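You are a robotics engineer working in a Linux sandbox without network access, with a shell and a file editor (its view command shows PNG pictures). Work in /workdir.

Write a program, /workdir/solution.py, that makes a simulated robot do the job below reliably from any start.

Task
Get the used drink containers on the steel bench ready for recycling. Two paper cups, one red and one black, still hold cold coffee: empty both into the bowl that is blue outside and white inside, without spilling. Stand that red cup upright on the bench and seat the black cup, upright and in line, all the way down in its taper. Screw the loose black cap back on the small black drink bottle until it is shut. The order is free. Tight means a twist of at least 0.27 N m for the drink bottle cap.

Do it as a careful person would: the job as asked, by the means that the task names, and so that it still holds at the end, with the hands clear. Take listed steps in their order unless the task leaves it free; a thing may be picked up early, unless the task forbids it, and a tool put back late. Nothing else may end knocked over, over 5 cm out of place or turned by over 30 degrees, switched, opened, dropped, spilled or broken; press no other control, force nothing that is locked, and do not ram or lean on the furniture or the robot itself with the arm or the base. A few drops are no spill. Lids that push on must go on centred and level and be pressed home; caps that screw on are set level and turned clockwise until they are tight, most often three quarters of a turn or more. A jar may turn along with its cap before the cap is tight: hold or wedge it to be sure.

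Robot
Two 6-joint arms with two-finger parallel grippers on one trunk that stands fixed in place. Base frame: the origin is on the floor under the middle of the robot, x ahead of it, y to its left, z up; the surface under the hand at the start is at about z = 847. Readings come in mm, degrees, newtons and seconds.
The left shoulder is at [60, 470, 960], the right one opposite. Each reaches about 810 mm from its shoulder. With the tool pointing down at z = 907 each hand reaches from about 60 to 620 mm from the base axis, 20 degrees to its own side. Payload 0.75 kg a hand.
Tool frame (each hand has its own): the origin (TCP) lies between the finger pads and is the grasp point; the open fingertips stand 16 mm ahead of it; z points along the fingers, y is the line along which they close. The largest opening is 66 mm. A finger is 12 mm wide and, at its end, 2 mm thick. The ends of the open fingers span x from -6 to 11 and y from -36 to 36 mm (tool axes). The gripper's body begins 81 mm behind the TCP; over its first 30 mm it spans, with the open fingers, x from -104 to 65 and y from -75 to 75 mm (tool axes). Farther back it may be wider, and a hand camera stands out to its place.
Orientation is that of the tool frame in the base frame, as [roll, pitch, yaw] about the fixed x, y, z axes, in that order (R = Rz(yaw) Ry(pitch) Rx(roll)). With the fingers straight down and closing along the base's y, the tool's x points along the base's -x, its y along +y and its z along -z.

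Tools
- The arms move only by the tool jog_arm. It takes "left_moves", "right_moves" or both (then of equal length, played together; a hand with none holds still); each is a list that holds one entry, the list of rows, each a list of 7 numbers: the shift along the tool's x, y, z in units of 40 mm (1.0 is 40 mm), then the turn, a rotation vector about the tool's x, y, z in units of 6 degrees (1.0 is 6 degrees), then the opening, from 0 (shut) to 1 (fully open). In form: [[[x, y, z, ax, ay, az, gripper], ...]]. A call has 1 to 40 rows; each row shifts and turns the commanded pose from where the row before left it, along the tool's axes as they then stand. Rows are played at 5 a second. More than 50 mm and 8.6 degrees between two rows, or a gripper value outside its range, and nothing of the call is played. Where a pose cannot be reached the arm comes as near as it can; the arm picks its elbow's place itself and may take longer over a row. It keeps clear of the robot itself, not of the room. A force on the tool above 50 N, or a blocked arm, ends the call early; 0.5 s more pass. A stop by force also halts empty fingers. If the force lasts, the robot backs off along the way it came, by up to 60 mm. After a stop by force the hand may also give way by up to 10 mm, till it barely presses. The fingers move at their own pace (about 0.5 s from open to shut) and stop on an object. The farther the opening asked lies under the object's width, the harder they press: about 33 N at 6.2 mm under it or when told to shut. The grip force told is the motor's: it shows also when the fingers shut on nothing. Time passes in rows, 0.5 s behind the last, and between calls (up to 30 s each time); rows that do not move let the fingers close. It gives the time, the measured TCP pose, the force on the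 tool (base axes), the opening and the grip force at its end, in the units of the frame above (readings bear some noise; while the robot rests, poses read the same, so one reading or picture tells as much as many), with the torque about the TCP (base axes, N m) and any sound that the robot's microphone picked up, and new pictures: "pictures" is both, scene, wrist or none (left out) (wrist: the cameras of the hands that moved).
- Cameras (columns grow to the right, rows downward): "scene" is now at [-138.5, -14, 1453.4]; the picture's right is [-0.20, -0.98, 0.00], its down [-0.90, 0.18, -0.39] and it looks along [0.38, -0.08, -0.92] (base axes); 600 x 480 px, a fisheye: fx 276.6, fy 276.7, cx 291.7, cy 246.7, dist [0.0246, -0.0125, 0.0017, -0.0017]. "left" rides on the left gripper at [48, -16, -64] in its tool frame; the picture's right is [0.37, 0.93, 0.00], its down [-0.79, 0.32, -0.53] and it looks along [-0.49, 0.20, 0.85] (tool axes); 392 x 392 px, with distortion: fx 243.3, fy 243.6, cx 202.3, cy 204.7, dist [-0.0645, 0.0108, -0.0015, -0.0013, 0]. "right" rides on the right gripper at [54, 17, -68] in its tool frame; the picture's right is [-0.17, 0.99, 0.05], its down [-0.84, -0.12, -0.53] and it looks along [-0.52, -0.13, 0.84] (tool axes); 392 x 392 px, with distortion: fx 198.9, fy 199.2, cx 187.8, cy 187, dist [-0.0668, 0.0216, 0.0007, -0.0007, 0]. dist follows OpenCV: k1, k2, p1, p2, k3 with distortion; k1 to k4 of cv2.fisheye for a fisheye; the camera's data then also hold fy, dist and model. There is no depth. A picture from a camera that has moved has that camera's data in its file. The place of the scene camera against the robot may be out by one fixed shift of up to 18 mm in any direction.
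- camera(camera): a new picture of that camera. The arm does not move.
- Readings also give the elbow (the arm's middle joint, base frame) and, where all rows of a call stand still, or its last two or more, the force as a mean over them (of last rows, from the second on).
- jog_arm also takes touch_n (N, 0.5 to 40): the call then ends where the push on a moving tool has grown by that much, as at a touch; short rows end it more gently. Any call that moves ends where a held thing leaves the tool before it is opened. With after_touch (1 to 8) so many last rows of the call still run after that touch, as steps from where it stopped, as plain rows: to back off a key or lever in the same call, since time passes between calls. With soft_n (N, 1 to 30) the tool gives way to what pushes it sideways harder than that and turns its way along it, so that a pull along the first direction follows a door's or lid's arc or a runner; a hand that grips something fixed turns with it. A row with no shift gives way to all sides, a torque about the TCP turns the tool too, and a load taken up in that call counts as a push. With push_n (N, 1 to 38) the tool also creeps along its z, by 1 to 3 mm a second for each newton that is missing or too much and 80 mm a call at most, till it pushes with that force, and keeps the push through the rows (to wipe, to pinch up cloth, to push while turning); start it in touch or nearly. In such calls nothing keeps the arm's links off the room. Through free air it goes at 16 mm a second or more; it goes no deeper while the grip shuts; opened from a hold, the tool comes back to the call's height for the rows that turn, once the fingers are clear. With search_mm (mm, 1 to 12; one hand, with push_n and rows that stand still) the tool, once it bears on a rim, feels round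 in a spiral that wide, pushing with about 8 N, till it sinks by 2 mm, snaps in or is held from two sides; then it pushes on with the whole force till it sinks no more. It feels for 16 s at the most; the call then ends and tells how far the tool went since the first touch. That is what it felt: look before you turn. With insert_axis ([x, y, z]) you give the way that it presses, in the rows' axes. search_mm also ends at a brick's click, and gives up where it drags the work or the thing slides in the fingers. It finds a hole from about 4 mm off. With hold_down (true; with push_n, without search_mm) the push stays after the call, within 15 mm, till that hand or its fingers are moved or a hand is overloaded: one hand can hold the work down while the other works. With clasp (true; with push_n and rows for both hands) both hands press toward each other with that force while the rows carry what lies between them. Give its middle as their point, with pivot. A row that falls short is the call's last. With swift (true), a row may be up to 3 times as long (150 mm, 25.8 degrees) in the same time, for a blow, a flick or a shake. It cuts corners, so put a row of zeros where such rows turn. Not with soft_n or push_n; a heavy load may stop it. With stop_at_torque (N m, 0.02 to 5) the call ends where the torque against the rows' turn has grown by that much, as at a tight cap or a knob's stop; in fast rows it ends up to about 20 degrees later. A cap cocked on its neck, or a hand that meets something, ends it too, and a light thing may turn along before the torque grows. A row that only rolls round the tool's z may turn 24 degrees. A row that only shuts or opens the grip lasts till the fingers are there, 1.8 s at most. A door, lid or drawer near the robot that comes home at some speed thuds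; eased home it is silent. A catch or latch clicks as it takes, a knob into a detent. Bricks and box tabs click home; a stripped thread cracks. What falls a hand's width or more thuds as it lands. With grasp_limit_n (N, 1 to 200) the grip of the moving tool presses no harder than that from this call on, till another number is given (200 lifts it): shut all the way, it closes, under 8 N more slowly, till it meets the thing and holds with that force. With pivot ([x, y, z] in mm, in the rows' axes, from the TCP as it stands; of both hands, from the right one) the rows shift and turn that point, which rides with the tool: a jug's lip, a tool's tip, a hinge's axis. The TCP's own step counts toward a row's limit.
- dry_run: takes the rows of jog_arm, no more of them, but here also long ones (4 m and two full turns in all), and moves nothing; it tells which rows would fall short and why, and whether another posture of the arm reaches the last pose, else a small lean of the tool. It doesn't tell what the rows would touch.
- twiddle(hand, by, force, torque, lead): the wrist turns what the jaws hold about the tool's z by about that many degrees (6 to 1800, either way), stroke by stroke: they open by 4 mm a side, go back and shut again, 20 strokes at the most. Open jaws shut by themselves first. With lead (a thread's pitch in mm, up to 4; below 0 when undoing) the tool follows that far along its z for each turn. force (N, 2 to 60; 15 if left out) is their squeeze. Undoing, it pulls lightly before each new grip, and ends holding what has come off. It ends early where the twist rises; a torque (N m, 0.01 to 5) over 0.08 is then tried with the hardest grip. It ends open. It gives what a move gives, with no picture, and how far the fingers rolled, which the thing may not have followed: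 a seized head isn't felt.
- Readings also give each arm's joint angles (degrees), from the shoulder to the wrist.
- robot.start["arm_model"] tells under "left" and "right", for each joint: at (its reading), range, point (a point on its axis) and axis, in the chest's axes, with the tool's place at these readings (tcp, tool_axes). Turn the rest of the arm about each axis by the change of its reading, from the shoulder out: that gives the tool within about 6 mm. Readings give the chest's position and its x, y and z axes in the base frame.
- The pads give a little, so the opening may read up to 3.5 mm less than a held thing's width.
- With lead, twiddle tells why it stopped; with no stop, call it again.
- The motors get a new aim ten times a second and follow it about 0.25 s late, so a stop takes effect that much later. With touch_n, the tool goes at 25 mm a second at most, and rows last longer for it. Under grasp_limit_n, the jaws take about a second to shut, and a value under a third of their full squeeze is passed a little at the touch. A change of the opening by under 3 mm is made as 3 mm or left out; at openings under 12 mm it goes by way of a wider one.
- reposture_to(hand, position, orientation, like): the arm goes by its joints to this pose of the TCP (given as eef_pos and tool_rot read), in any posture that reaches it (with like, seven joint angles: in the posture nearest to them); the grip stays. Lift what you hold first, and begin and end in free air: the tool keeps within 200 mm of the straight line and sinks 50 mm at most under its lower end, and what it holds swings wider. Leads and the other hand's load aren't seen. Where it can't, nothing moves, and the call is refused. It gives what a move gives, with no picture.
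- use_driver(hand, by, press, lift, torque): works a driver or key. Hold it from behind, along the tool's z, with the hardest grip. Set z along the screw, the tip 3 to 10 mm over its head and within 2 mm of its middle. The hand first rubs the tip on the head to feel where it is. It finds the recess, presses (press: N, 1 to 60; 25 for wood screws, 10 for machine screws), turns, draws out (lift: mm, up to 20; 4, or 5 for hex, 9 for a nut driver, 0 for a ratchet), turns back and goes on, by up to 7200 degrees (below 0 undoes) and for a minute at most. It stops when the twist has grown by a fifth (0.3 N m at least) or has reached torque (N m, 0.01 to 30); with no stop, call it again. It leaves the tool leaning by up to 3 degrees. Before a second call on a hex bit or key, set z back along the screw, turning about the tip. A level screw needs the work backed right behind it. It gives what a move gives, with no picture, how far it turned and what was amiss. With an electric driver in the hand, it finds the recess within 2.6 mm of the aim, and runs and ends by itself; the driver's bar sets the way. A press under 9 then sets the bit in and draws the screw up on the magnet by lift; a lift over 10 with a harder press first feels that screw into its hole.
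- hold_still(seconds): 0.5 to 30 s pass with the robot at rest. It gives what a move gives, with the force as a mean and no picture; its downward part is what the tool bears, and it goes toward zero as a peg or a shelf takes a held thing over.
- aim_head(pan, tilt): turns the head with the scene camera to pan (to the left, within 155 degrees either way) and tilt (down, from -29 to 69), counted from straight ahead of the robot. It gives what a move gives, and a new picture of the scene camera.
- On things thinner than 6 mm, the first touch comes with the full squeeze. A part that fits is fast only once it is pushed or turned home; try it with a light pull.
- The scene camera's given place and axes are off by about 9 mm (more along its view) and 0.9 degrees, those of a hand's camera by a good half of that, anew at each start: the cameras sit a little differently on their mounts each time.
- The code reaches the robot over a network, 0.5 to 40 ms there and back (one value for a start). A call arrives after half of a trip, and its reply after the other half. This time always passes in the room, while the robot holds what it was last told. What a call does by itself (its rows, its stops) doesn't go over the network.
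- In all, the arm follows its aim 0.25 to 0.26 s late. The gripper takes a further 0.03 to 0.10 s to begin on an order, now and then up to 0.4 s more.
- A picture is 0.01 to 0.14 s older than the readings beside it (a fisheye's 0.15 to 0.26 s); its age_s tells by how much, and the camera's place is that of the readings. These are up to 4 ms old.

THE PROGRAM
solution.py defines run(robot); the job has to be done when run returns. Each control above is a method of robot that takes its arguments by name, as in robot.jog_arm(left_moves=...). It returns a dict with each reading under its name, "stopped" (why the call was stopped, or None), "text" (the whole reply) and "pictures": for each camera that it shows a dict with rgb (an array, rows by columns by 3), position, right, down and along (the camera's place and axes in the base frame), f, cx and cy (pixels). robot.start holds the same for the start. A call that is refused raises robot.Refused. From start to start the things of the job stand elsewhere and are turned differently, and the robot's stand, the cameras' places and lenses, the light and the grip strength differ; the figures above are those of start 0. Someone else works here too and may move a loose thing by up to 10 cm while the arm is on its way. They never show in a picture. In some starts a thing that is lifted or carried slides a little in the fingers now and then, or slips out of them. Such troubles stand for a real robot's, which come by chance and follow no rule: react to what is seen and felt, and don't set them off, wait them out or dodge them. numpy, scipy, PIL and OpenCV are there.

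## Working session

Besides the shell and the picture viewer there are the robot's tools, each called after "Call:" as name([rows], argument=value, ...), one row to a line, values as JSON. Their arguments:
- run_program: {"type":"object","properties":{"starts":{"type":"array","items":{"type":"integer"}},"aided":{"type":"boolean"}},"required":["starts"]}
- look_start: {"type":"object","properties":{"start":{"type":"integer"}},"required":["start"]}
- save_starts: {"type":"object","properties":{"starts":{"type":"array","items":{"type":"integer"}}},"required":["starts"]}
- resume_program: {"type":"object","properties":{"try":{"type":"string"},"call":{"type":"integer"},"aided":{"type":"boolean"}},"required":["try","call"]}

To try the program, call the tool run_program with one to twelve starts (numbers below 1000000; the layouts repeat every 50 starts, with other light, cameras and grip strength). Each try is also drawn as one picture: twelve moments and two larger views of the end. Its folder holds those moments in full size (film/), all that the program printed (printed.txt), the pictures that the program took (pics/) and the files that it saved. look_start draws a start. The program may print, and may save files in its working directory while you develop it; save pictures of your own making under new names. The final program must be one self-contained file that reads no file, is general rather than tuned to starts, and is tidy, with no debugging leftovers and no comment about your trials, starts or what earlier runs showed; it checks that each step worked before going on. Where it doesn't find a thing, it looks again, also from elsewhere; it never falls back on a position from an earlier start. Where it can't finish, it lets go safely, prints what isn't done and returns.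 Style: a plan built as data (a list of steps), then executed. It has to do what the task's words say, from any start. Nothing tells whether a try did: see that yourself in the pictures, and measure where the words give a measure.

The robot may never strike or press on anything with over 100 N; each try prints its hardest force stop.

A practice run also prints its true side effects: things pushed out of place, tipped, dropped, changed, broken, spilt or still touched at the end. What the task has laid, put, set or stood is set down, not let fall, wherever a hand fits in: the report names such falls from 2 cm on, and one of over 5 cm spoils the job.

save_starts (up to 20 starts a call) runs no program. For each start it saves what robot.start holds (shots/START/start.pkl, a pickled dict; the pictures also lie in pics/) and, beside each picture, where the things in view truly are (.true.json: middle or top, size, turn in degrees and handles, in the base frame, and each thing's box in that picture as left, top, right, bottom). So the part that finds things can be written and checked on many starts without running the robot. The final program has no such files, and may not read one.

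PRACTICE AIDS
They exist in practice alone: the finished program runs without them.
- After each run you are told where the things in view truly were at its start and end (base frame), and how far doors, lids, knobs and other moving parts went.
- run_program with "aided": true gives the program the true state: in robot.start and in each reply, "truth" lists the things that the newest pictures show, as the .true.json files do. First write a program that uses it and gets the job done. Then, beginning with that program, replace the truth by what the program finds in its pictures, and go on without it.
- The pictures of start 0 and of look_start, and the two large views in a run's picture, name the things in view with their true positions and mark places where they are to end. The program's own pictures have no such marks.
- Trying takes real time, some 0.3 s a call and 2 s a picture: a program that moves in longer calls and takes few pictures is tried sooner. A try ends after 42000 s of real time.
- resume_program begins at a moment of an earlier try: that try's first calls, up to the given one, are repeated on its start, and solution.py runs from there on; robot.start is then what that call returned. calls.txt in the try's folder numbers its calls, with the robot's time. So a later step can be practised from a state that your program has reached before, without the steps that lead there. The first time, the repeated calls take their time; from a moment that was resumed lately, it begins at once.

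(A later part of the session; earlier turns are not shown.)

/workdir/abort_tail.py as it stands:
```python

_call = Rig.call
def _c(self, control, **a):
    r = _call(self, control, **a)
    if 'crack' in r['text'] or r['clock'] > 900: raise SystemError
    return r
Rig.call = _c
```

```bash
cd /workdir && wc -l src/* && cat build.py
```

```text
  252 src/a_geom.py
  224 src/b_vision.py
  309 src/c_world.py
  274 src/d_motion.py
  131 src/e_rig.py
  254 src/f_skills.py
  205 src/g_cups.py
  210 src/h_bottle.py
   82 src/i_plan.py
 1941 total
import sys,glob,pickle,base64,zlib
s=''.join(open(f).read() for f in sorted(glob.glob('src/*.py')))
if sys.argv[1]=='final': s=''.join(l for l in s.splitlines(True) if not l.rstrip().endswith('# DEV'))
else:
    for f in sys.argv[2:]:
        if ':' in f:
            r,n=f.split(':'); sn=pickle.load(open(f'runs/{r}/log.pkl','rb'))['snaps'][int(n)]; sn['n']=int(n)
            s+='\nRESUME=%r\n'%base64.b64encode(zlib.compress(pickle.dumps(sn)))
        elif f.isdigit(): s+='\nPLAN=PLAN[%s:]\n'%f
        else: s+=open(f).read()
    s+=open('devtail.py').read()
open('solution.py','w').write(s); compile(s,'s','exec'); print(len(s.splitlines()),'lines')
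```

```bash
cd /workdir && cat src/h_bottle.py
```

```text
# ---------------------------------------------------------------- the bottle

WRIST_END = 155.0
OVER_MOUTH = 22.0
THREAD_PITCH = 2.8
CAP_AXIS = X * 2.5
BEARING_DOWN = 15.0
LOOSE_HOLD = 56.0
FIRM_TWIST, ENOUGH_TWIST = 0.42, 0.33
NEAR_ENOUGH = 150.0


def over_neck(hand, grip, bottle, height, beyond=0.0):
    """The upright tool pose with the cap's lower edge this high over the bottle's foot, and so far beyond it."""
    R = tool_axes(heading_of(bottle - shoulder(hand)), 90)
    return Pose(bottle + Z * height + CAP.middle - R @ (grip(CAP.middle) + X * beyond), R)


def capping_cost(world, hand, bottle):
    """The cost for a hand to turn the cap on a bottle at this place, while the other steadies it."""
    poses = [over_neck(hand, SCREWING_GRIP, bottle, BOTTLE.height + height) for height in (-10, OVER_MOUTH)]
    planner = Planner(world, hand, ["bottle"])
    turning = planner.cost(*poses)
    if turning == np.inf or planner.joints([over_neck(hand, SCREWING_GRIP, bottle, BOTTLE.height, 30)]) is None:
        return np.inf
    return turning + cheapest(ways_to(Planner(world, OTHER[hand], ["bottle", "cap"]), STEADYING_GRIP, bottle))[0]


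@dataclass
class Capping:
    """The hand that turns the cap, and where bottle and cap are to stand before that."""
    hand: str
    bottle: Shift
    cap: Shift

    def costs(self, world):
        costs = [capping_cost(world, self.hand, self.bottle.spot)]
        for shift in (self.bottle, self.cap):
            costs.append(0 if world.has_room(shift.name, shift.spot) else np.inf)
            if shift.hand:
                costs += [reach_cost(world, shift.hand, shift.name, shift.grip, place) for place in (None, shift.spot)]
            world = world.imagined({shift.name: shift.spot})
        return costs + [reach_cost(world, self.hand, "cap", SCREWING_GRIP)]


def plan_cap_shift(rig, world, hand):
    return plan_shift(rig, world, "cap", functools.partial(reach_cost, world, hand, "cap", SCREWING_GRIP))


def plan_capping(rig, world):
    def cap_shift(hand, bottle):
        return plan_cap_shift(rig, world.imagined({"bottle": bottle}), hand)

    def bottle_shift(hand, hindrance):
        return plan_shift(rig, world, "bottle", functools.partial(capping_cost, world, hand), hindrance)

    def plan(_, hand):
        cost, bottle = bottle_shift(hand, lambda spot: cap_shift(hand, spot)[0])
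        return cost, bottle and Capping(hand, bottle, cap_shift(hand, bottle.spot)[1])

    rough = [(cap_shift(hand, None)[0] + bottle_shift(hand, lambda spot: 0.0)[0], hand) for hand in HANDS]
    return cheapest_refined(rough, plan)


def meet_at_bottle(rig, hand, grip):
    """Bring one hand over the neck, and grip the bottle with the other."""
    world, holder = rig.world, rig.arms[OTHER[hand]]
    place = world.place("bottle")
    rig.arms[hand].travel(over_neck(hand, grip, place, BOTTLE.height + OVER_MOUTH))
    held = close_on(rig, holder.hand, "bottle", STEADYING_GRIP)
    world.put("bottle", (holder.pose @ held)(BOTTLE.middle), 2.0)
    if np.linalg.norm(world.place("bottle") - place) > 15:
        rig.arms[hand].travel(over_neck(hand, grip, world.place("bottle"), BOTTLE.height + OVER_MOUTH))


def aim_at_mouth(rig, hand):
    """Look at the bottle's mouth past the cap; gives the tool pose with the cap right over it."""
    world, arm = rig.world, rig.arms[hand]
    grip = check_grip(rig, hand, around=False)
    if angle_between(grip.axis, -Z) > 12:
        raise Trouble("the cap sits askew in the fingers")
    places = []
    for beyond in (30, 24, 36, 20, 16, 12):
        lookout = over_neck(hand, grip, world.place("bottle"), BOTTLE.height + 12, beyond)
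        if Planner(world, hand).joints([lookout], LOWEST - 6) is None:
            continue
        arm.slide(lookout, pace=GENTLE)
        place = world.sight_mouth(rig.picture(hand), world.place("bottle"))
        if place is None:
            continue
        for earlier in places:
            if np.linalg.norm(place - earlier) < 2.5:
                return over_neck(hand, grip, (place + earlier) / 2, BOTTLE.height + 7)
        places.append(place)
    raise Trouble("the bottle's mouth can't be seen")


def start_cap(rig):
    """Set the cap level on the neck, and turn it until the thread has drawn it in."""
    world = rig.world
    rig.locate("bottle", "cap")
    cost, capping = plan_capping(rig, world)
    carry_out(rig, cost, capping and capping.bottle)
    hand = capping.hand
    rig.locate("bottle", "cap")
    carry_out(rig, *plan_cap_shift(rig, world, hand))
    meet_at_bottle(rig, hand, take(rig, hand, "cap", SCREWING_GRIP))
    trace("step", "seating", hand)  # DEV
    seat_cap(rig, hand)


def seat_cap(rig, hand):
    """Lower the cap over the lip, a little aside each time that it rests on it, and give it a first turn.

    The open bottle cracks easily, so it gets room between the other hand's fingers while the cap turns.
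    """
    world, arm, holder = rig.world, rig.arms[hand], rig.arms[OTHER[hand]]

    def sunk():
        return world.bench + BOTTLE.height - (arm.pose @ grip).p[2]

    for aside in (0 * X, 0 * X, -X, Y, X, -Y):
        over = aim_at_mouth(rig, hand).shifted(aside)
        grip = world.held[hand][1]
        arm.move_to(over, within=0.9)
        trace("over", rig)  # DEV
        lower_to_touch(arm, over, 22, lag=6)
        trace("edge", (arm.pose @ grip).p[2] - world.bench, rig)  # DEV
        if sunk() > 2:
            holder.set_gap(LOOSE_HOLD)
            jammed = arm.roll(WRIST_END - arm.wound, grip(CAP.middle), THREAD_PITCH, stop_at_torque=0.15)
            trace("turned", sunk(), rig)  # DEV
            if not jammed and 2 < sunk() < 14:
                del world.held[hand]
                world.put("bottle", (arm.pose @ grip).p, 2.0)
                world.shapes["bottle"] = CAPPED_BOTTLE
                return
            holder.set_gap(NARROWEST["bottle"])
            arm.roll(-20 - arm.wound, grip(CAP.middle), -THREAD_PITCH)
        arm.slide(arm.pose.shifted(Z * (sunk() + 12)))
    raise Trouble("the cap doesn't find the bottle's thread")


def return_to_cap(rig):
    """Steady the bottle, and bring open fingers round the cap that is on it; gives their hand."""
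    world = rig.world
    rig.locate("bottle")
    cost, shift, hand = cheapest(
        (*plan_shift(rig, world, "bottle", functools.partial(capping_cost, world, hand)), hand) for hand in HANDS)
    carry_out(rig, cost, shift)
    arm = rig.arms[hand]
    arm.set_gap(2 * CAP.radius + 18)
    meet_at_bottle(rig, hand, SCREWING_GRIP)
    arm.engaged = "cap"
    arm.move_to(over_neck(hand, SCREWING_GRIP, world.place("bottle"), SEATED_CAP))
    return hand


def twist_home(arm):
    """Turn on in small steps; tells whether the cap got tight."""
    gap, twists = arm.reading.gap, []
    while len(twists) < 15 and max(twists, default=0) < FIRM_TWIST and arm.reading.gap > gap - 1.3:
        arm.roll(2, CAP_AXIS)
        twists.append(arm.reading.twist)
        trace("twist", arm.wound, arm.reading.twist, arm.reading.gap, arm.rig)  # DEV
    return max(twists, default=0) >= FIRM_TWIST or sum(twist > ENOUGH_TWIST for twist in twists) >= 3


def tighten_cap(rig):
    """Turn the cap, with the bottle pushed onto the bench, until the wrist reads well over what counts as tight."""
    hand = next((hand for hand in HANDS if rig.arms[hand].engaged == "cap"), None) or return_to_cap(rig)
    arm, holder = rig.arms[hand], rig.arms[OTHER[hand]]
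    centre = flat(rig.world.place("bottle")) + Z * (arm.pose.p[2] - 1)
    for stroke in range(3):
        arm.set_gap(2 * CAP.radius + 14)
        holder.set_gap(NARROWEST["bottle"] if stroke else LOOSE_HOLD, grasp_limit_n=SQUEEZE["bottle"])
        arm.roll(-WRIST_END - arm.wound, np.zeros(3))
        plumb = swing(arm.pose.axis, -Z) @ arm.pose.R
        arm.move_to(Pose(centre - plumb @ CAP_AXIS, plumb))
        arm.set_gap(0, grasp_limit_n=30)
        trace("regrip", rig)  # DEV
        if abs(arm.reading.gap - 2 * CAP.radius) > 3.5:
            raise Trouble("the fingers missed the cap")
        arm.bear_down(BEARING_DOWN)
        tight = arm.roll(2 * WRIST_END - 35, CAP_AXIS, THREAD_PITCH, step=7, stop_at_torque=0.09)
        trace("stroke", arm.wound, arm.reading.twist, rig)  # DEV
        if tight:
            holder.set_gap(0, grasp_limit_n=22)
            arm.bear_down(BEARING_DOWN)
            tight = twist_home(arm)
        arm.bear_down(1.5)
        if tight:
            let_go(rig, hand, back=35)
            let_go(rig, holder.hand)
            return
    raise Trouble("the cap doesn't get tight")


def return_bottle(rig):
    """Bring the bottle back if it had to be moved far."""
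    def strayed(spot):
        return np.linalg.norm(flat(spot - rig.homes["bottle"])) / NEAR_ENOUGH

    for hand in HANDS:
        rig.park(hand)
    if strayed(rig.world.place("bottle")) > 1:
        rig.locate("bottle")
        carry_out(rig, *plan_shift(rig, rig.world, "bottle", lambda spot: strayed(spot) + 5 * (strayed(spot) > 0.9)))
```

```bash
cd /workdir && cat src/f_skills.py && cat src/i_plan.py
```

```text
# ---------------------------------------------------------------- taking and setting down

def grip_at(height, pitch, point):
    """A thing's pose in the frame of a pitched tool, with its axis at that height passing through a tool point."""
    R = tool_axes(0, pitch).T
    return Pose(np.array(point, float) - R @ Z * height, R)


def holding(grip, place, heading):
    """The tool pose that holds a thing upright with its foot at a place."""
    ahead = unit(np.cross(Y, grip.axis))
    R = turn(Z * heading) @ np.array([ahead, np.cross(grip.axis, ahead), grip.axis])
    return Pose(place - R @ grip.p, R)


def backed_off(pose, distance):
    return pose.shifted(-distance * pose.axis)


def headings(hand, place, spread=60):
    return heading_of(place - shoulder(hand)) + np.linspace(-spread, spread, 13)


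CUP_GRIPS = [grip_at(44, pitch, (0, 0, -3)) for pitch in (35, 45)]
STEADYING_GRIP = grip_at(88, 7, (3, 0, 2))
SCREWING_GRIP = grip_at(2.5, 90, (1, 0, FINGERTIP))
GRIPS = {"red cup": CUP_GRIPS, "black cup": CUP_GRIPS,
         "bottle": [STEADYING_GRIP] + [grip_at(100, pitch, (3, 0, 2)) for pitch in (20, 35)],
         "cap": [SCREWING_GRIP] + [grip_at(height, pitch, (2, 0, 14.5)) for height, pitch in ((6.5, 65), (8, 45))]}
SQUEEZE = {"red cup": 5, "black cup": 5, "bottle": 7, "cap": 18}
NARROWEST = {"red cup": 0.0, "black cup": 0.0, "bottle": 41.5, "cap": 0.0}
STAND_OFF, HOVER, LIFT = 150.0, 75.0, 12.0
WORTH_A_MOVE = 1.5


def ways_to(planner, grip, place):
    """The cost of each heading at which a hand might get to a thing at a place, and away again."""
    spread = 130 if grip.axis[2] < -0.95 else 60
    return [(planner.cost(*(backed_off(holding(grip, place, heading), d) for d in (0, HOVER))), heading)
            for heading in headings(planner.hand, place, spread)]


def reach_cost(world, hand, name, grip, place=None):
    return cheapest(ways_to(Planner(world, hand, [name]), grip, world.place(name) if place is None else place))[0]


def best_taking(world, hand, name, grip, onward=None):
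    """The cost and the heading for taking a thing, such that it can be carried on to a tool pose."""
    place, laden = world.place(name), Planner(world, hand, [name], (name, grip))

    def carried_on(cost, heading):
        stuck = onward and laden.route(holding(grip, place + Z * LIFT, heading), onward) is None
        return np.inf if stuck else cost, heading

    return cheapest_refined(ways_to(Planner(world, hand, [name]), grip, place), carried_on)


def best_reached(arm, options, pose_for):
    """The cost and the choice of the cheapest option to whose pose an arm has a free way."""
    planner = Planner(arm.world, arm.hand)
    return cheapest_refined(options, lambda cost, choice: (
        np.inf if planner.route(arm.pose, pose_for(choice)) is None else cost, choice))


def approach(rig, hand, name, grip, heading):
    """Bring the open fingers round a thing in stages, looking before each; gives up if it isn't where it was."""
    world, arm, place = rig.world, rig.arms[hand], rig.world.place(name)

    def stage(back):
        return backed_off(holding(grip, world.place(name), heading), back)

    with contextlib.suppress(Trouble):
        if Planner(world, hand).cost(stage(STAND_OFF)) < np.inf:
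            arm.travel(stage(STAND_OFF))
            rig.look(hand)
    if not world.stands_at(name, place):
        return False
    hover, seen = stage(HOVER), False
    arm.travel(hover)
    for back in (HOVER / 2, 0, 0):
        world.loosen(name, 1.5)
        seen = rig.look(hand).get(name, seen)
        if not (seen and world.stands_at(name, place)):
            arm.slide(hover, pace=GENTLE)
            arm.engaged = None
            return False
        arm.engaged = name
        arm.move_to(stage(back))
    return True


def close_on(rig, hand, name, grip, onward=None):
    """Grip a standing thing; gives its pose in the tool frame."""
    world, arm, shape = rig.world, rig.arms[hand], rig.world.shapes[name]
    if arm.engaged:
        raise Trouble(f"the {hand} hand isn't free")
    arm.set_gap(2 * shape.radius + 18)
    for _ in range(3):
        cost, heading = best_taking(world, hand, name, grip, onward)
        if cost == np.inf:
            raise Trouble(f"the {hand} hand can't get at the {name}")
        if approach(rig, hand, name, grip, heading):
            seen = arm.pose.inverse() @ upright(world.place(name))
            arm.set_gap(NARROWEST[name], grasp_limit_n=SQUEEZE[name])
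            if abs(arm.reading.gap / shape.radius - 1.75) > 0.4:
                raise Trouble(f"the fingers missed the {name}")
            return seen.shifted(-Y * seen(shape.middle))
        rig.look("scene")
        if name not in world.standing:
            break
    raise Trouble(f"the {hand} hand doesn't see the {name} where it should be")


def take(rig, hand, name, grip, onward=None):
    arm = rig.arms[hand]
    rig.world.held[hand] = name, close_on(rig, hand, name, grip, onward)
    rig.world.forget(name)
    arm.slide(arm.pose.shifted(Z * LIFT))
    return check_grip(rig, hand)


def check_grip(rig, hand, around=True):
    """Look at what a hand holds, and past it if asked; gives the thing's pose in the tool frame."""
    world, view = rig.world, rig.picture(hand)
    name, grip = world.held[hand]
    world.held[hand] = name, world.sight_in_hand(view, name, grip) or grip
    if around:
        rig.study(view)
    return world.held[hand][1]


def lower_to_touch(arm, pose, most, lag=4.5):
    """Sink from a pose by so much at most; tells whether something held the arm back by lag before that."""
    for depth in np.arange(4, most + 1, 3):
        arm.slide(pose.shifted(-Z * depth))
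        trace("touch", depth, pose.p[2] - arm.pose.p[2])  # DEV
        if pose.p[2] - arm.pose.p[2] < depth - lag:
            arm.slide(arm.pose.shifted(-Z * 1.5))
            return True
    return False


def let_go(rig, hand, back=HOVER):
    arm = rig.arms[hand]
    name, arm.engaged = arm.engaged, None
    rig.world.held.pop(hand, None)
    arm.set_gap(2 * rig.world.shapes[name].radius + 18)
    while back > 25 and Planner(rig.world, hand).joints([backed_off(arm.pose, back)]) is None:
        back -= 10
    arm.slide(backed_off(arm.pose, back), pace=GENTLE)


def setting_grip(world, hand):
    """The grip to go by in setting a thing down: it lets the thing lean if the hand would else meet the bench."""
    name, grip = world.held[hand]
    body = hand_balls(hand, FULL_GAP)[FINGER_BALLS:]
    far_edge = grip.p + unit(np.cross(Y, grip.axis)) * world.shapes[name].radii[0]
    while ((body[:, :3] - grip.p) @ grip.axis - body[:, 3]).min() < 11:
        grip = grip.turned(turn(-Y), far_edge)
    return grip


def set_down(rig, hand, spot):
    world, arm = rig.world, rig.arms[hand]
    name, grip = world.held[hand][0], setting_grip(world, hand)
    hovering = functools.partial(holding, grip, spot + Z * (LIFT + 6))
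    rig.look("scene")
    cost, heading = best_reached(arm, ways_to(Planner(world, hand), grip, spot), hovering)
    if cost == np.inf or not world.has_room(name, spot, 8):
        raise Trouble(f"the {name} can't be carried to its place")
    arm.travel(hovering(heading))
    check_grip(rig, hand)
    rig.look("scene")
    grip = setting_grip(world, hand)
    above = holding(grip, flat(spot) + Z * (world.bench + 5), heading)
    if Planner(world, hand).cost(above) == np.inf or not world.has_room(name, spot, 8):
        raise Trouble(f"there is no room to set down the {name}")
    arm.move_to(above)
    lower_to_touch(arm, above, 10)
    world.put(name, (arm.pose @ grip).p, 4.0)
    let_go(rig, hand)
    if not rig.look(hand).get(name):
        raise Trouble(f"the {name} isn't standing where it was set down")


def put_away(rig, hand, cost_at=lambda spot: 0.0):
    """Set what a hand holds down near by, where that is easy and cost_at is small."""
    world, planner = rig.world, Planner(rig.world, hand)
    name, grip = world.held[hand][0], setting_grip(world, hand)

    def judged(_, cost, ways, spot):
        carrying, _ = best_reached(rig.arms[hand], ways, functools.partial(holding, grip, spot + Z * (LIFT + 6)))
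        return cost + carrying + min(cost_at(spot), 20), spot

    spots = [(np.linalg.norm(spot - world.place(name)) / 800, ways_to(planner, grip, spot), spot)
             for spot in rig.free_spots(name, world)]
    cost, spot = cheapest_refined([(cost + cheapest(ways)[0], cost, ways, spot) for cost, ways, spot in spots], judged)
    trace("put", name, cost, spot)  # DEV
    if cost == np.inf:
        raise Trouble(f"there is no place to set down the {name}")
    set_down(rig, hand, spot)


@dataclass
class Shift:
    """Where a thing is to stand, and how it gets there if it has to be moved."""
    name: str
    spot: np.ndarray
    hand: str = None
    grip: Pose = None
    onward: Pose = None


def plan_shift(rig, world, name, cost_at, hindrance=lambda spot: 0.0):
    """The cost and the shift that have a thing stand where cost_at and hindrance are small.

    hindrance takes longer to work out, and is least with the thing gone: at the spot None.
    """
    place, least = world.place(name), hindrance(None)
    hindrance_at = functools.cache(lambda *spot: hindrance(np.array(spot)) - least)

    def judged(cost, shift):
        if shift.hand and hindrance_at(*shift.spot) < np.inf:
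            cost += (best_taking(world, shift.hand, name, shift.grip, shift.onward)[0]
                     - reach_cost(world, shift.hand, name, shift.grip)) / 2
        return cost + hindrance_at(*shift.spot), shift

    staying = cheapest_refined([(cost_at(place) + least, Shift(name, place))], judged)
    if staying[0] <= least + WORTH_A_MOVE:
        return staying
    spots = [(cost_at(spot) + least + WORTH_A_MOVE + np.linalg.norm(spot - place) / 800, spot)
             for spot in rig.free_spots(name, world)]
    options = []
    for hand, grip in itertools.product(HANDS, GRIPS[name]):
        taking, planner = reach_cost(world, hand, name, grip), Planner(world, hand, [name])
        for cost, spot in spots:
            if cost + taking / 2 < staying[0]:
                ways = ways_to(planner, grip, spot)
                for putting, heading in (cheapest(ways[:6]), cheapest(ways[6:])):
                    shift = Shift(name, spot, hand, grip, holding(grip, spot + Z * (LIFT + 6), heading))
                    options.append((cost + (taking + putting) / 2, shift))
    return cheapest([staying, cheapest_refined([option for option in options if option[0] < staying[0]], judged)])


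def carry_out(rig, cost, shift):
    trace("shift", cost, *([shift.name, shift.hand, shift.spot] if shift else [0, 0]))  # DEV
    if cost == np.inf:
        raise Trouble("the things can't be brought within reach")
    if shift.hand:
        take(rig, shift.hand, shift.name, shift.grip, shift.onward)
        set_down(rig, shift.hand, shift.spot)
        rig.park(shift.hand)


# ---------------------------------------------------------------- the plan

def clear_hands(rig):
    """Let go of what the hands grip, set down what they carry, and park them."""
    for hand in sorted(HANDS, key=lambda hand: (hand in rig.world.held, rig.arms[hand].engaged == "bottle")):
        for _ in range(TRIES):
            try:
                if hand in rig.world.held:
                    put_away(rig, hand)
                elif rig.arms[hand].engaged:
                    let_go(rig, hand)
                rig.park(hand)
                break
            except (Trouble, rig.robot.Refused) as trouble:
                print(f"While clearing the hands: {trouble}")
                trace("Trouble", trouble)  # DEV


def inspect(rig):
    """With the hands clear, see that everything stands and that no coffee is left in the upper cup."""
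    def still_unseen(names, views):
        sightings = [rig.study(view) for view in views]
        return [name for name in names if not any(shown.get(name) for shown in sightings)]

    clear_hands(rig)
    world, overview = rig.world, rig.picture("scene")
    unseen = still_unseen(world.standing, [overview])
    for hand in HANDS:
        if unseen and not rig.arms[hand].engaged:
            unseen = still_unseen(unseen, rig.pictures_from_lookouts(hand))
    if unseen:
        raise Trouble(f"the {min(unseen)} isn't seen to stand as it should")
    if "red cup" in world.standing and world.shows_coffee(overview, "red cup"):
        raise Trouble("coffee is left in the cups")


@dataclass
class Step:
    what: str
    action: object
    arguments: tuple = ()
    after: tuple = ("find the things",)


PLAN = [
    Step("find the things", Rig.survey, after=()),
    Step("empty the red cup", empty_cup, ("red cup",)),
    Step("stand the red cup on the bench", stand_red_cup, after=("empty the red cup",)),
    Step("see that the red cup is empty", check_red_cup, after=("stand the red cup on the bench",)),
    Step("empty the black cup", empty_cup, ("black cup",)),
    Step("put the black cup in the red one", nest_cups, after=("see that the red cup is empty", "empty the black cup")),
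    Step("press the black cup home", press_cup_home, after=("put the black cup in the red one",)),
    Step("set the cap on the bottle", start_cap),
    Step("tighten the cap", tighten_cap, after=("set the cap on the bottle",)),
    Step("stand the bottle near its old place", return_bottle),
    Step("check the result", inspect),
]
TRIES = 6


def attempt(rig, step):
    for _ in range(TRIES):
        trace("step", step.what)  # DEV
        try:
            step.action(rig, *step.arguments)
            return True
        except (Trouble, rig.robot.Refused) as trouble:
            print(f"Trying to {step.what}: {trouble}")
            trace("Trouble", trouble)  # DEV
            clear_hands(rig)
    return False


def run(robot):
    rig, to_do = Rig(robot), [step.what for step in PLAN]
    for step in PLAN:
        if not set(step.after) & set(to_do) and attempt(rig, step):
            to_do.remove(step.what)
    clear_hands(rig)
    print("Not done: " + "; ".join(to_do) if to_do else "All steps are done.")
```

```bash
cd /workdir && cat src/g_cups.py && cat src/e_rig.py
```

```text
# ---------------------------------------------------------------- the cups

POURING_PACE = 11.0
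DRAINED_TILT = 92.0
PRESSING_GRIPS = [grip_at(NESTED_CUP + 56, pitch, (0, 0, 0)) for pitch in (35, 45)]


def pour_poses(grip, bowl, heading, side, steepest, short):
    """Tool poses that tip a cup forward and to one side, with its lip a little short of the bowl's middle.

    The farther forward it tips, the better the stream clears the lower finger, and the steeper the tool must stand.
    """
    level, ahead = holding(grip, bowl, heading).R, turn(Z * heading) @ X
    sine, cosine = -level[2, 2], np.hypot(*level[:2, 2])
    poses = []
    for tilt in np.radians(np.linspace(0.01, 108, 13)):
        fall = sine * np.cos(tilt) + cosine * np.sin(tilt) * np.cos(np.radians(45))
        fall = np.clip(fall, np.sin(np.radians(26)), np.sin(np.radians(steepest)))
        lip = np.arccos(np.clip((fall - sine * np.cos(tilt)) / (cosine * np.sin(tilt)), 0, 1))
        R = turn(turn(Z * (90 + side * np.degrees(lip))) @ ahead * np.degrees(tilt)) @ level
        R = turn(Z * (heading - heading_of(R[:, 2]))) @ R
        cup = Pose(np.zeros(3), R) @ grip
        stream = cup(Z * CUP.height) + unit(flat(cup.axis)) * (CUP.radius * cup.axis[2] + 6) + short * ahead
        poses.append(Pose(bowl - flat(stream) + Z * (BOWL.height + 12 - cup(CUP.rings())[:, 2].min()), R))
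    return poses


def ways_to_pour(planner, grip, bowl):
    """The cost of each manner of pouring, and its arguments for pour_poses."""
    return [(planner.cost(*pour_poses(grip, bowl, heading, side, *style)[::2]) + extra, (heading, side, *style))
            for heading in headings(planner.hand, bowl) for side in (-1, 1)
            for *style, extra in ((58, 3, 0), (50, 10, 0.25), (43, 17, 0.7), (36, 26, 1.8))]


def best_pours(world, name):
    """For each hand and grip that can empty a cup: the cost, the hand, the grip and the tool's poses."""
    bowl, pours = world.place("bowl"), []
    for hand, grip in itertools.product(HANDS, CUP_GRIPS):
        cost, manner = cheapest(ways_to_pour(Planner(world, hand, [name], (name, grip)), grip, bowl))
        if cost < np.inf:
            pours.append((cost, hand, grip, pour_poses(grip, bowl, *manner)))
    if not pours:
        raise Trouble("no hand can pour into the bowl")
    return pours


def carry_over(rig, hand, target, plan, bearings=(0,)):
    """Carry a cup to the first of the poses that plan(grip, place) gives for a thing, and give these poses.

    The thing is looked at from near by, at one of the bearings, and from above, and followed if it has been moved.
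    """
    world, arm = rig.world, rig.arms[hand]
    for _ in range(4):
        if target not in world.standing:
            break
        place = world.place(target)
        over = plan(world.held[hand][1], place)[0]
        ahead = unit(flat(over.axis)) * (world.shapes[target].radius + 45)
        lookouts = [over.shifted(-turn(Z * SIDE[hand] * bearing) @ ahead) for bearing in bearings]
        options = [(Planner(world, hand).cost(pose) + rank / 2, pose) for rank, pose in enumerate(lookouts)]
        cost, stand_off = best_reached(arm, options, lambda pose: pose)
        if cost < np.inf:
            arm.travel(stand_off)
            world.loosen(target, 1.5)
            check_grip(rig, hand)
        if world.stands_at(target, place):
            arm.travel(plan(world.held[hand][1], world.place(target))[0])
            grip = check_grip(rig, hand)
            rig.look("scene")
            if world.stands_at(target, place):
                return plan(grip, world.place(target))
    raise Trouble(f"the {target} isn't where it was")


def empty_cup(rig, name):
    """Take a cup, first moving it to where the better hand for pouring gets at it, and tip it out over the bowl."""
    world = rig.world
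    rig.locate(name, "bowl")
    pours = best_pours(world, name)

    def best_pourer(place):
        return cheapest((cost - cheapest(pours)[0] + reach_cost(world, hand, name, grip, place), hand, grip, poses[0])
                        for cost, hand, grip, poses in pours)

    def plan(grip, bowl):
        cost, manner = best_reached(arm, ways_to_pour(Planner(world, hand), grip, bowl),
                                    lambda manner: pour_poses(grip, bowl, *manner)[0])
        if cost == np.inf:
            raise Trouble(f"the {hand} hand can't pour into the bowl")
        trace("pour", hand, cost, np.array(manner))  # DEV
        return pour_poses(grip, bowl, *manner)

    carry_out(rig, *plan_shift(rig, world, name, lambda place: best_pourer(place)[0]))
    _, hand, grip, onward = best_pourer(world.place(name))
    arm = rig.arms[hand]
    take(rig, hand, name, grip, onward)
    poses = carry_over(rig, hand, "bowl", plan)
    arm.slide(*poses, pace=POURING_PACE)
    rig.call("hold_still", seconds=2.5)
    tilt = angle_between(arm.pose.R @ check_grip(rig, hand, around=False).axis, Z)
    trace("tilt", tilt)  # DEV
    reached = int(np.argmin([arm.pose.apart(pose)[1] for pose in poses]))
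    arm.slide(*poses[reached::-1], pace=BRISK)
    if tilt < DRAINED_TILT:
        raise Trouble(f"the {name} didn't tip far enough")


def nesting_poses(grip, place, heading):
    """Tool poses with a cup over the one at a place, as deep in it as the fingertips allow, and left behind."""
    fingertips = grip.inverse()(finger_corners(0, 1, [0]))[:, 2].min()
    over, inside = (holding(grip, place + Z * height, heading)
                    for height in (CUP.height + 14, max(CUP.height + 5 - fingertips, NESTED_CUP)))
    return over, inside, backed_off(inside, HOVER)


def ways_to_nest(world, hand, grip, place):
    planner = Planner(world, hand, ["red cup", "black cup"], ("black cup", grip))
    return [(planner.cost(*nesting_poses(grip, place, heading)), heading) for heading in headings(hand, place)]


def stand_red_cup(rig):
    """Stand the red cup where the black one can be put into it, and out of the way of the work that follows."""
    hand = rig.world.carrier("red cup")
    if not hand:
        return rig.locate("red cup")
    resting, cleared = rig.at_rest({}), rig.at_rest({"black cup": None})
    _, pourer, grip, pour = cheapest(
        (cost + min(reach_cost(resting, side, "black cup", grip), WORTH_A_MOVE), side, grip, poses)
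        for cost, side, grip, poses in best_pours(cleared, "black cup"))
    _, capping = plan_capping(rig, cleared)

    def hindrance(spot):
        then, later = resting.imagined({"red cup": spot}), cleared.imagined({"red cup": spot})
        costs = [reach_cost(then, pourer, "black cup", grip),
                 Planner(later, pourer, (), ("black cup", grip)).cost(*pour[::4])]
        return np.minimum(costs + (capping.costs(later) if capping else []), 6).sum()

    def cost_at(spot):
        return min(cheapest(ways_to_nest(cleared, pourer, grip, spot))[0], 4) + hindrance(spot) - least

    least = hindrance(None)
    put_away(rig, hand, cost_at)
    rig.park(hand)


def check_red_cup(rig):
    if rig.world.shows_coffee(rig.locate("red cup"), "red cup"):
        empty_cup(rig, "red cup")
        stand_red_cup(rig)
        raise Trouble("there was coffee left in the red cup")


def nest_cups(rig):
    """Lower the black cup into the red one, and leave it there."""
    world = rig.world

    def best_nester(place):
        return cheapest((cost + cheapest(ways_to_nest(world, hand, grip, place))[0], hand, grip)
                        for cost, hand, grip in takes)

    def plan(grip, place):
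        cost, heading = best_reached(arm, ways_to_nest(world, hand, grip, place),
                                     lambda heading: nesting_poses(grip, place, heading)[0])
        if cost == np.inf:
            raise Trouble(f"the {hand} hand can't get over the red cup")
        return nesting_poses(grip, place, heading)

    hand = world.carrier("black cup")
    if not hand:
        rig.locate("red cup", "black cup")
        takes = [(reach_cost(world, hand, "black cup", grip), hand, grip) for hand in HANDS for grip in CUP_GRIPS]
        carry_out(rig, *plan_shift(rig, world, "red cup", lambda place: best_nester(place)[0]))
        _, hand, grip = best_nester(world.place("red cup"))
        take(rig, hand, "black cup", grip)
    arm = rig.arms[hand]
    over, inside, _ = carry_over(rig, hand, "red cup", plan, bearings=(55, -45, 0))
    arm.move_to(over)
    arm.slide(inside)
    trace("nested", arm.pose.p - inside.p)  # DEV
    if (arm.pose @ check_grip(rig, hand, around=False)).p[2] > world.bench + CUP.height - 8:
        arm.slide(arm.pose.shifted(Z * 20))
        raise Trouble("the black cup didn't go into the red one")
    world.shapes["red cup"] = CUP_STACK
    world.loosen("red cup", 3.0)
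    let_go(rig, hand)


def press_cup_home(rig):
    """Take the upper cup by its rim, push it down until the fingers slide, and measure how it sits."""
    world = rig.world
    _, hand, grip = cheapest((reach_cost(world, hand, "red cup", grip)
                              + np.linalg.norm(rig.arms[hand].pose.p - world.place("red cup")) / 100, hand, grip)
                             for hand in HANDS for grip in PRESSING_GRIPS)
    arm = rig.arms[hand]
    close_on(rig, hand, "red cup", grip)
    lower_to_touch(arm, arm.pose, 4)
    let_go(rig, hand)
    view = rig.picture(hand)
    spacing = world.rim_spacing(view) if rig.study(view).get("red cup") else np.inf
    trace("sits", spacing, rig)  # DEV
    if spacing > NESTED_CUP + 4:
        raise Trouble("the black cup isn't seen to sit right down in the red one")
    rig.park(hand)


# ---------------------------------------------------------------- looking round

def about_shoulder(hand, inward, reach, height, pitch, splay=0.0):
    """A tool pose, with the arm swung so far toward the middle and the fingers so much less."""
    heading = -SIDE[hand] * inward
    return Pose(flat(shoulder(hand)) + turn(Z * heading) @ X * reach + Z * height,
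                tool_axes(heading + SIDE[hand] * splay, pitch))


PARKED = (0, 240, 1157, 90)
LOOKOUTS = ((50, 340, 1130, 88), (66, 390, 1090, 68, 30), (35, 430, 1110, 80, -30))


class Rig:
    """The robot, with what is known of its world."""

    def __init__(self, robot):
        self.robot, self.world = robot, World(read_arms(robot.start))
        self.arms = {hand: Arm(self, hand) for hand in HANDS}
        self.homes, self.bare_spots = {}, []

    def call(self, control, **arguments):
        reply = getattr(self.robot, control)(**arguments)
        self.world.follow(read_arms(reply))
        trace("call", control, arguments, reply)  # DEV
        return reply

    def check_loads(self):
        """Notice a thing that has left the fingers: they have closed as far as they were told, without a push."""
        for hand, (name, grip) in self.world.held.items():
            arm = self.arms[hand]
            slack = arm.reading.gap < arm.opening * FULL_GAP + 1 and arm.reading.squeeze < 0.7
            if slack or arm.reading.gap < 1.1 * self.world.shapes[name].radius:
                del self.world.held[hand]
                self.world.put(name, (arm.pose @ grip).p, 15.0)
                raise Trouble(f"the {name} slipped out of the {hand} hand")

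    def picture(self, camera):
        return View(camera, self.robot.camera(camera=camera)["pictures"][camera], self.world.readings)

    def study(self, view):
        """Learn from a picture. Tells for each thing that it should show whether it does, there or near by."""
        world = self.world
        scores = {name: world.sight(view, name) for name in world.standing}
        second_opinion = view.camera in HANDS and min(scores.values(), default=0) < 0
        views = [self.picture("scene"), view] if second_opinion else [view]
        return {name: score > 0 or world.follow_up(name, views) for name, score in scores.items() if score}

    def look(self, camera):
        return self.study(self.picture(camera))

    def park(self, hand):
        arm, parked = self.arms[hand], about_shoulder(hand, *PARKED)
        if arm.pose.apart(parked)[0] > 50:
            arm.travel(parked)
            arm.reset_command()

    def at_rest(self, places):
        """The world as it would be with both arms parked and some things elsewhere."""
        world = self.world.imagined(places)
        poses = {hand: about_shoulder(hand, *PARKED) for hand in HANDS}
        world.readings = {hand: Reading(pose, solve_joints(hand, pose), FULL_GAP) for hand, pose in poses.items()}
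        return world

    def pictures_from_lookouts(self, hand):
        views = []
        for lookout in LOOKOUTS:
            with contextlib.suppress(Trouble):
                self.arms[hand].travel(about_shoulder(hand, *lookout))
            views.append(self.picture(hand))
        self.park(hand)
        return views

    def locate(self, *names):
        """Bring the places of these things up to date, looking for lost ones from all sides; gives the overview."""
        world, overview = self.world, self.picture("scene")
        shown = self.study(overview)
        for name in names:
            if name in world.standing and shown.get(name, True):
                continue
            views = [view for hand in HANDS if hand not in world.held
                     for view in self.pictures_from_lookouts(hand)] + [self.picture("scene")]
            if not world.find(name, views):
                raise Trouble(f"the {name} is nowhere to be seen")
        self.note_bare_spots(overview)
        return overview

    def note_bare_spots(self, overview):
        """List the places, among those where the things were found, at which the bench is plain."""
        area = cv2.convexHull(np.array([home[:2] for home in self.homes.values()], np.float32))
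        mask = cv2.erode(self.world.mask(overview), np.ones((7, 7)))
        self.bare_spots = []
        for spot in grid(np.arange(250, 700, 25), np.arange(-350, 351, 25), [self.world.bench]):
            outside = -cv2.pointPolygonTest(area, spot[:2].tolist(), True)
            radii = np.arange(3, np.clip(38 + outside, 32, 55), 4)
            if outside < 75 and self.world.bareness(overview, mask, spot, radii) > 0.97:
                self.bare_spots.append(spot)

    def free_spots(self, name, world):
        """The places at which a thing has room to stand."""
        return [spot for spot in [world.place(name)] + self.bare_spots if world.has_room(name, spot)]

    def survey(self):
        """Find all things, and learn from them how the arms and cameras truly stand."""
        world = self.world
        for hand in HANDS:
            self.park(hand)
        overview = View("scene", self.call("aim_head", pan=0, tilt=42)["pictures"]["scene"], world.readings)
        for name in SHAPES:
            if name != "cap" and name not in world.standing:
                world.find(name, [overview])
        views = []
        for hand in HANDS:
            at_start = View(hand, self.robot.start["pictures"][hand], read_arms(self.robot.start))
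            own = self.pictures_from_lookouts(hand) + [at_start]
            world.learn_mount(hand, own)
            views += own
        now = world.readings
        for view in views:
            world.follow(view.readings)
            for name in world.standing:
                world.sight(view, name)
        world.follow(now)
        for name in SHAPES:
            if name not in world.standing and not world.find(name, [overview] + views):
                raise Trouble(f"the {name} is nowhere to be seen")
        world.sort_cups()
        world.find_rack(overview)
        self.homes = {name: world.place(name) for name in SHAPES}
```

```bash
cd /workdir && sed -i 's/while len(twists) < 15 and/while len(twists) < 22 and/' src/h_bottle.py && grep -n "len(twists)" src/h_bottle.py && (timeout 500 python3 t_dry.py 7 8 9 2>&1 | tail -20) && python3 build.py dev abort_tail.py
```

```text
164:    while len(twists) < 22 and max(twists, default=0) < FIRM_TWIST and arm.reading.gap > gap - 1.3:
7 36s 1272r pour l2.7/43 put0.4 pour l2.6/43 bot>r(350,-75) 4.4 bot>r(575,-150) 2.0 
8 19s 1171r pour l2.2/43 put0.4 pour l2.1/43 bot>r(450,-150) 6.3 cap>r(525,-200) 3.2 
9 30s 1376r pour l2.2/43 put0.4 bot>r(400,175) 6.9 cap>r(425,75) 2.8 bot>r(675,-175) 3.0 
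2010 lines
```

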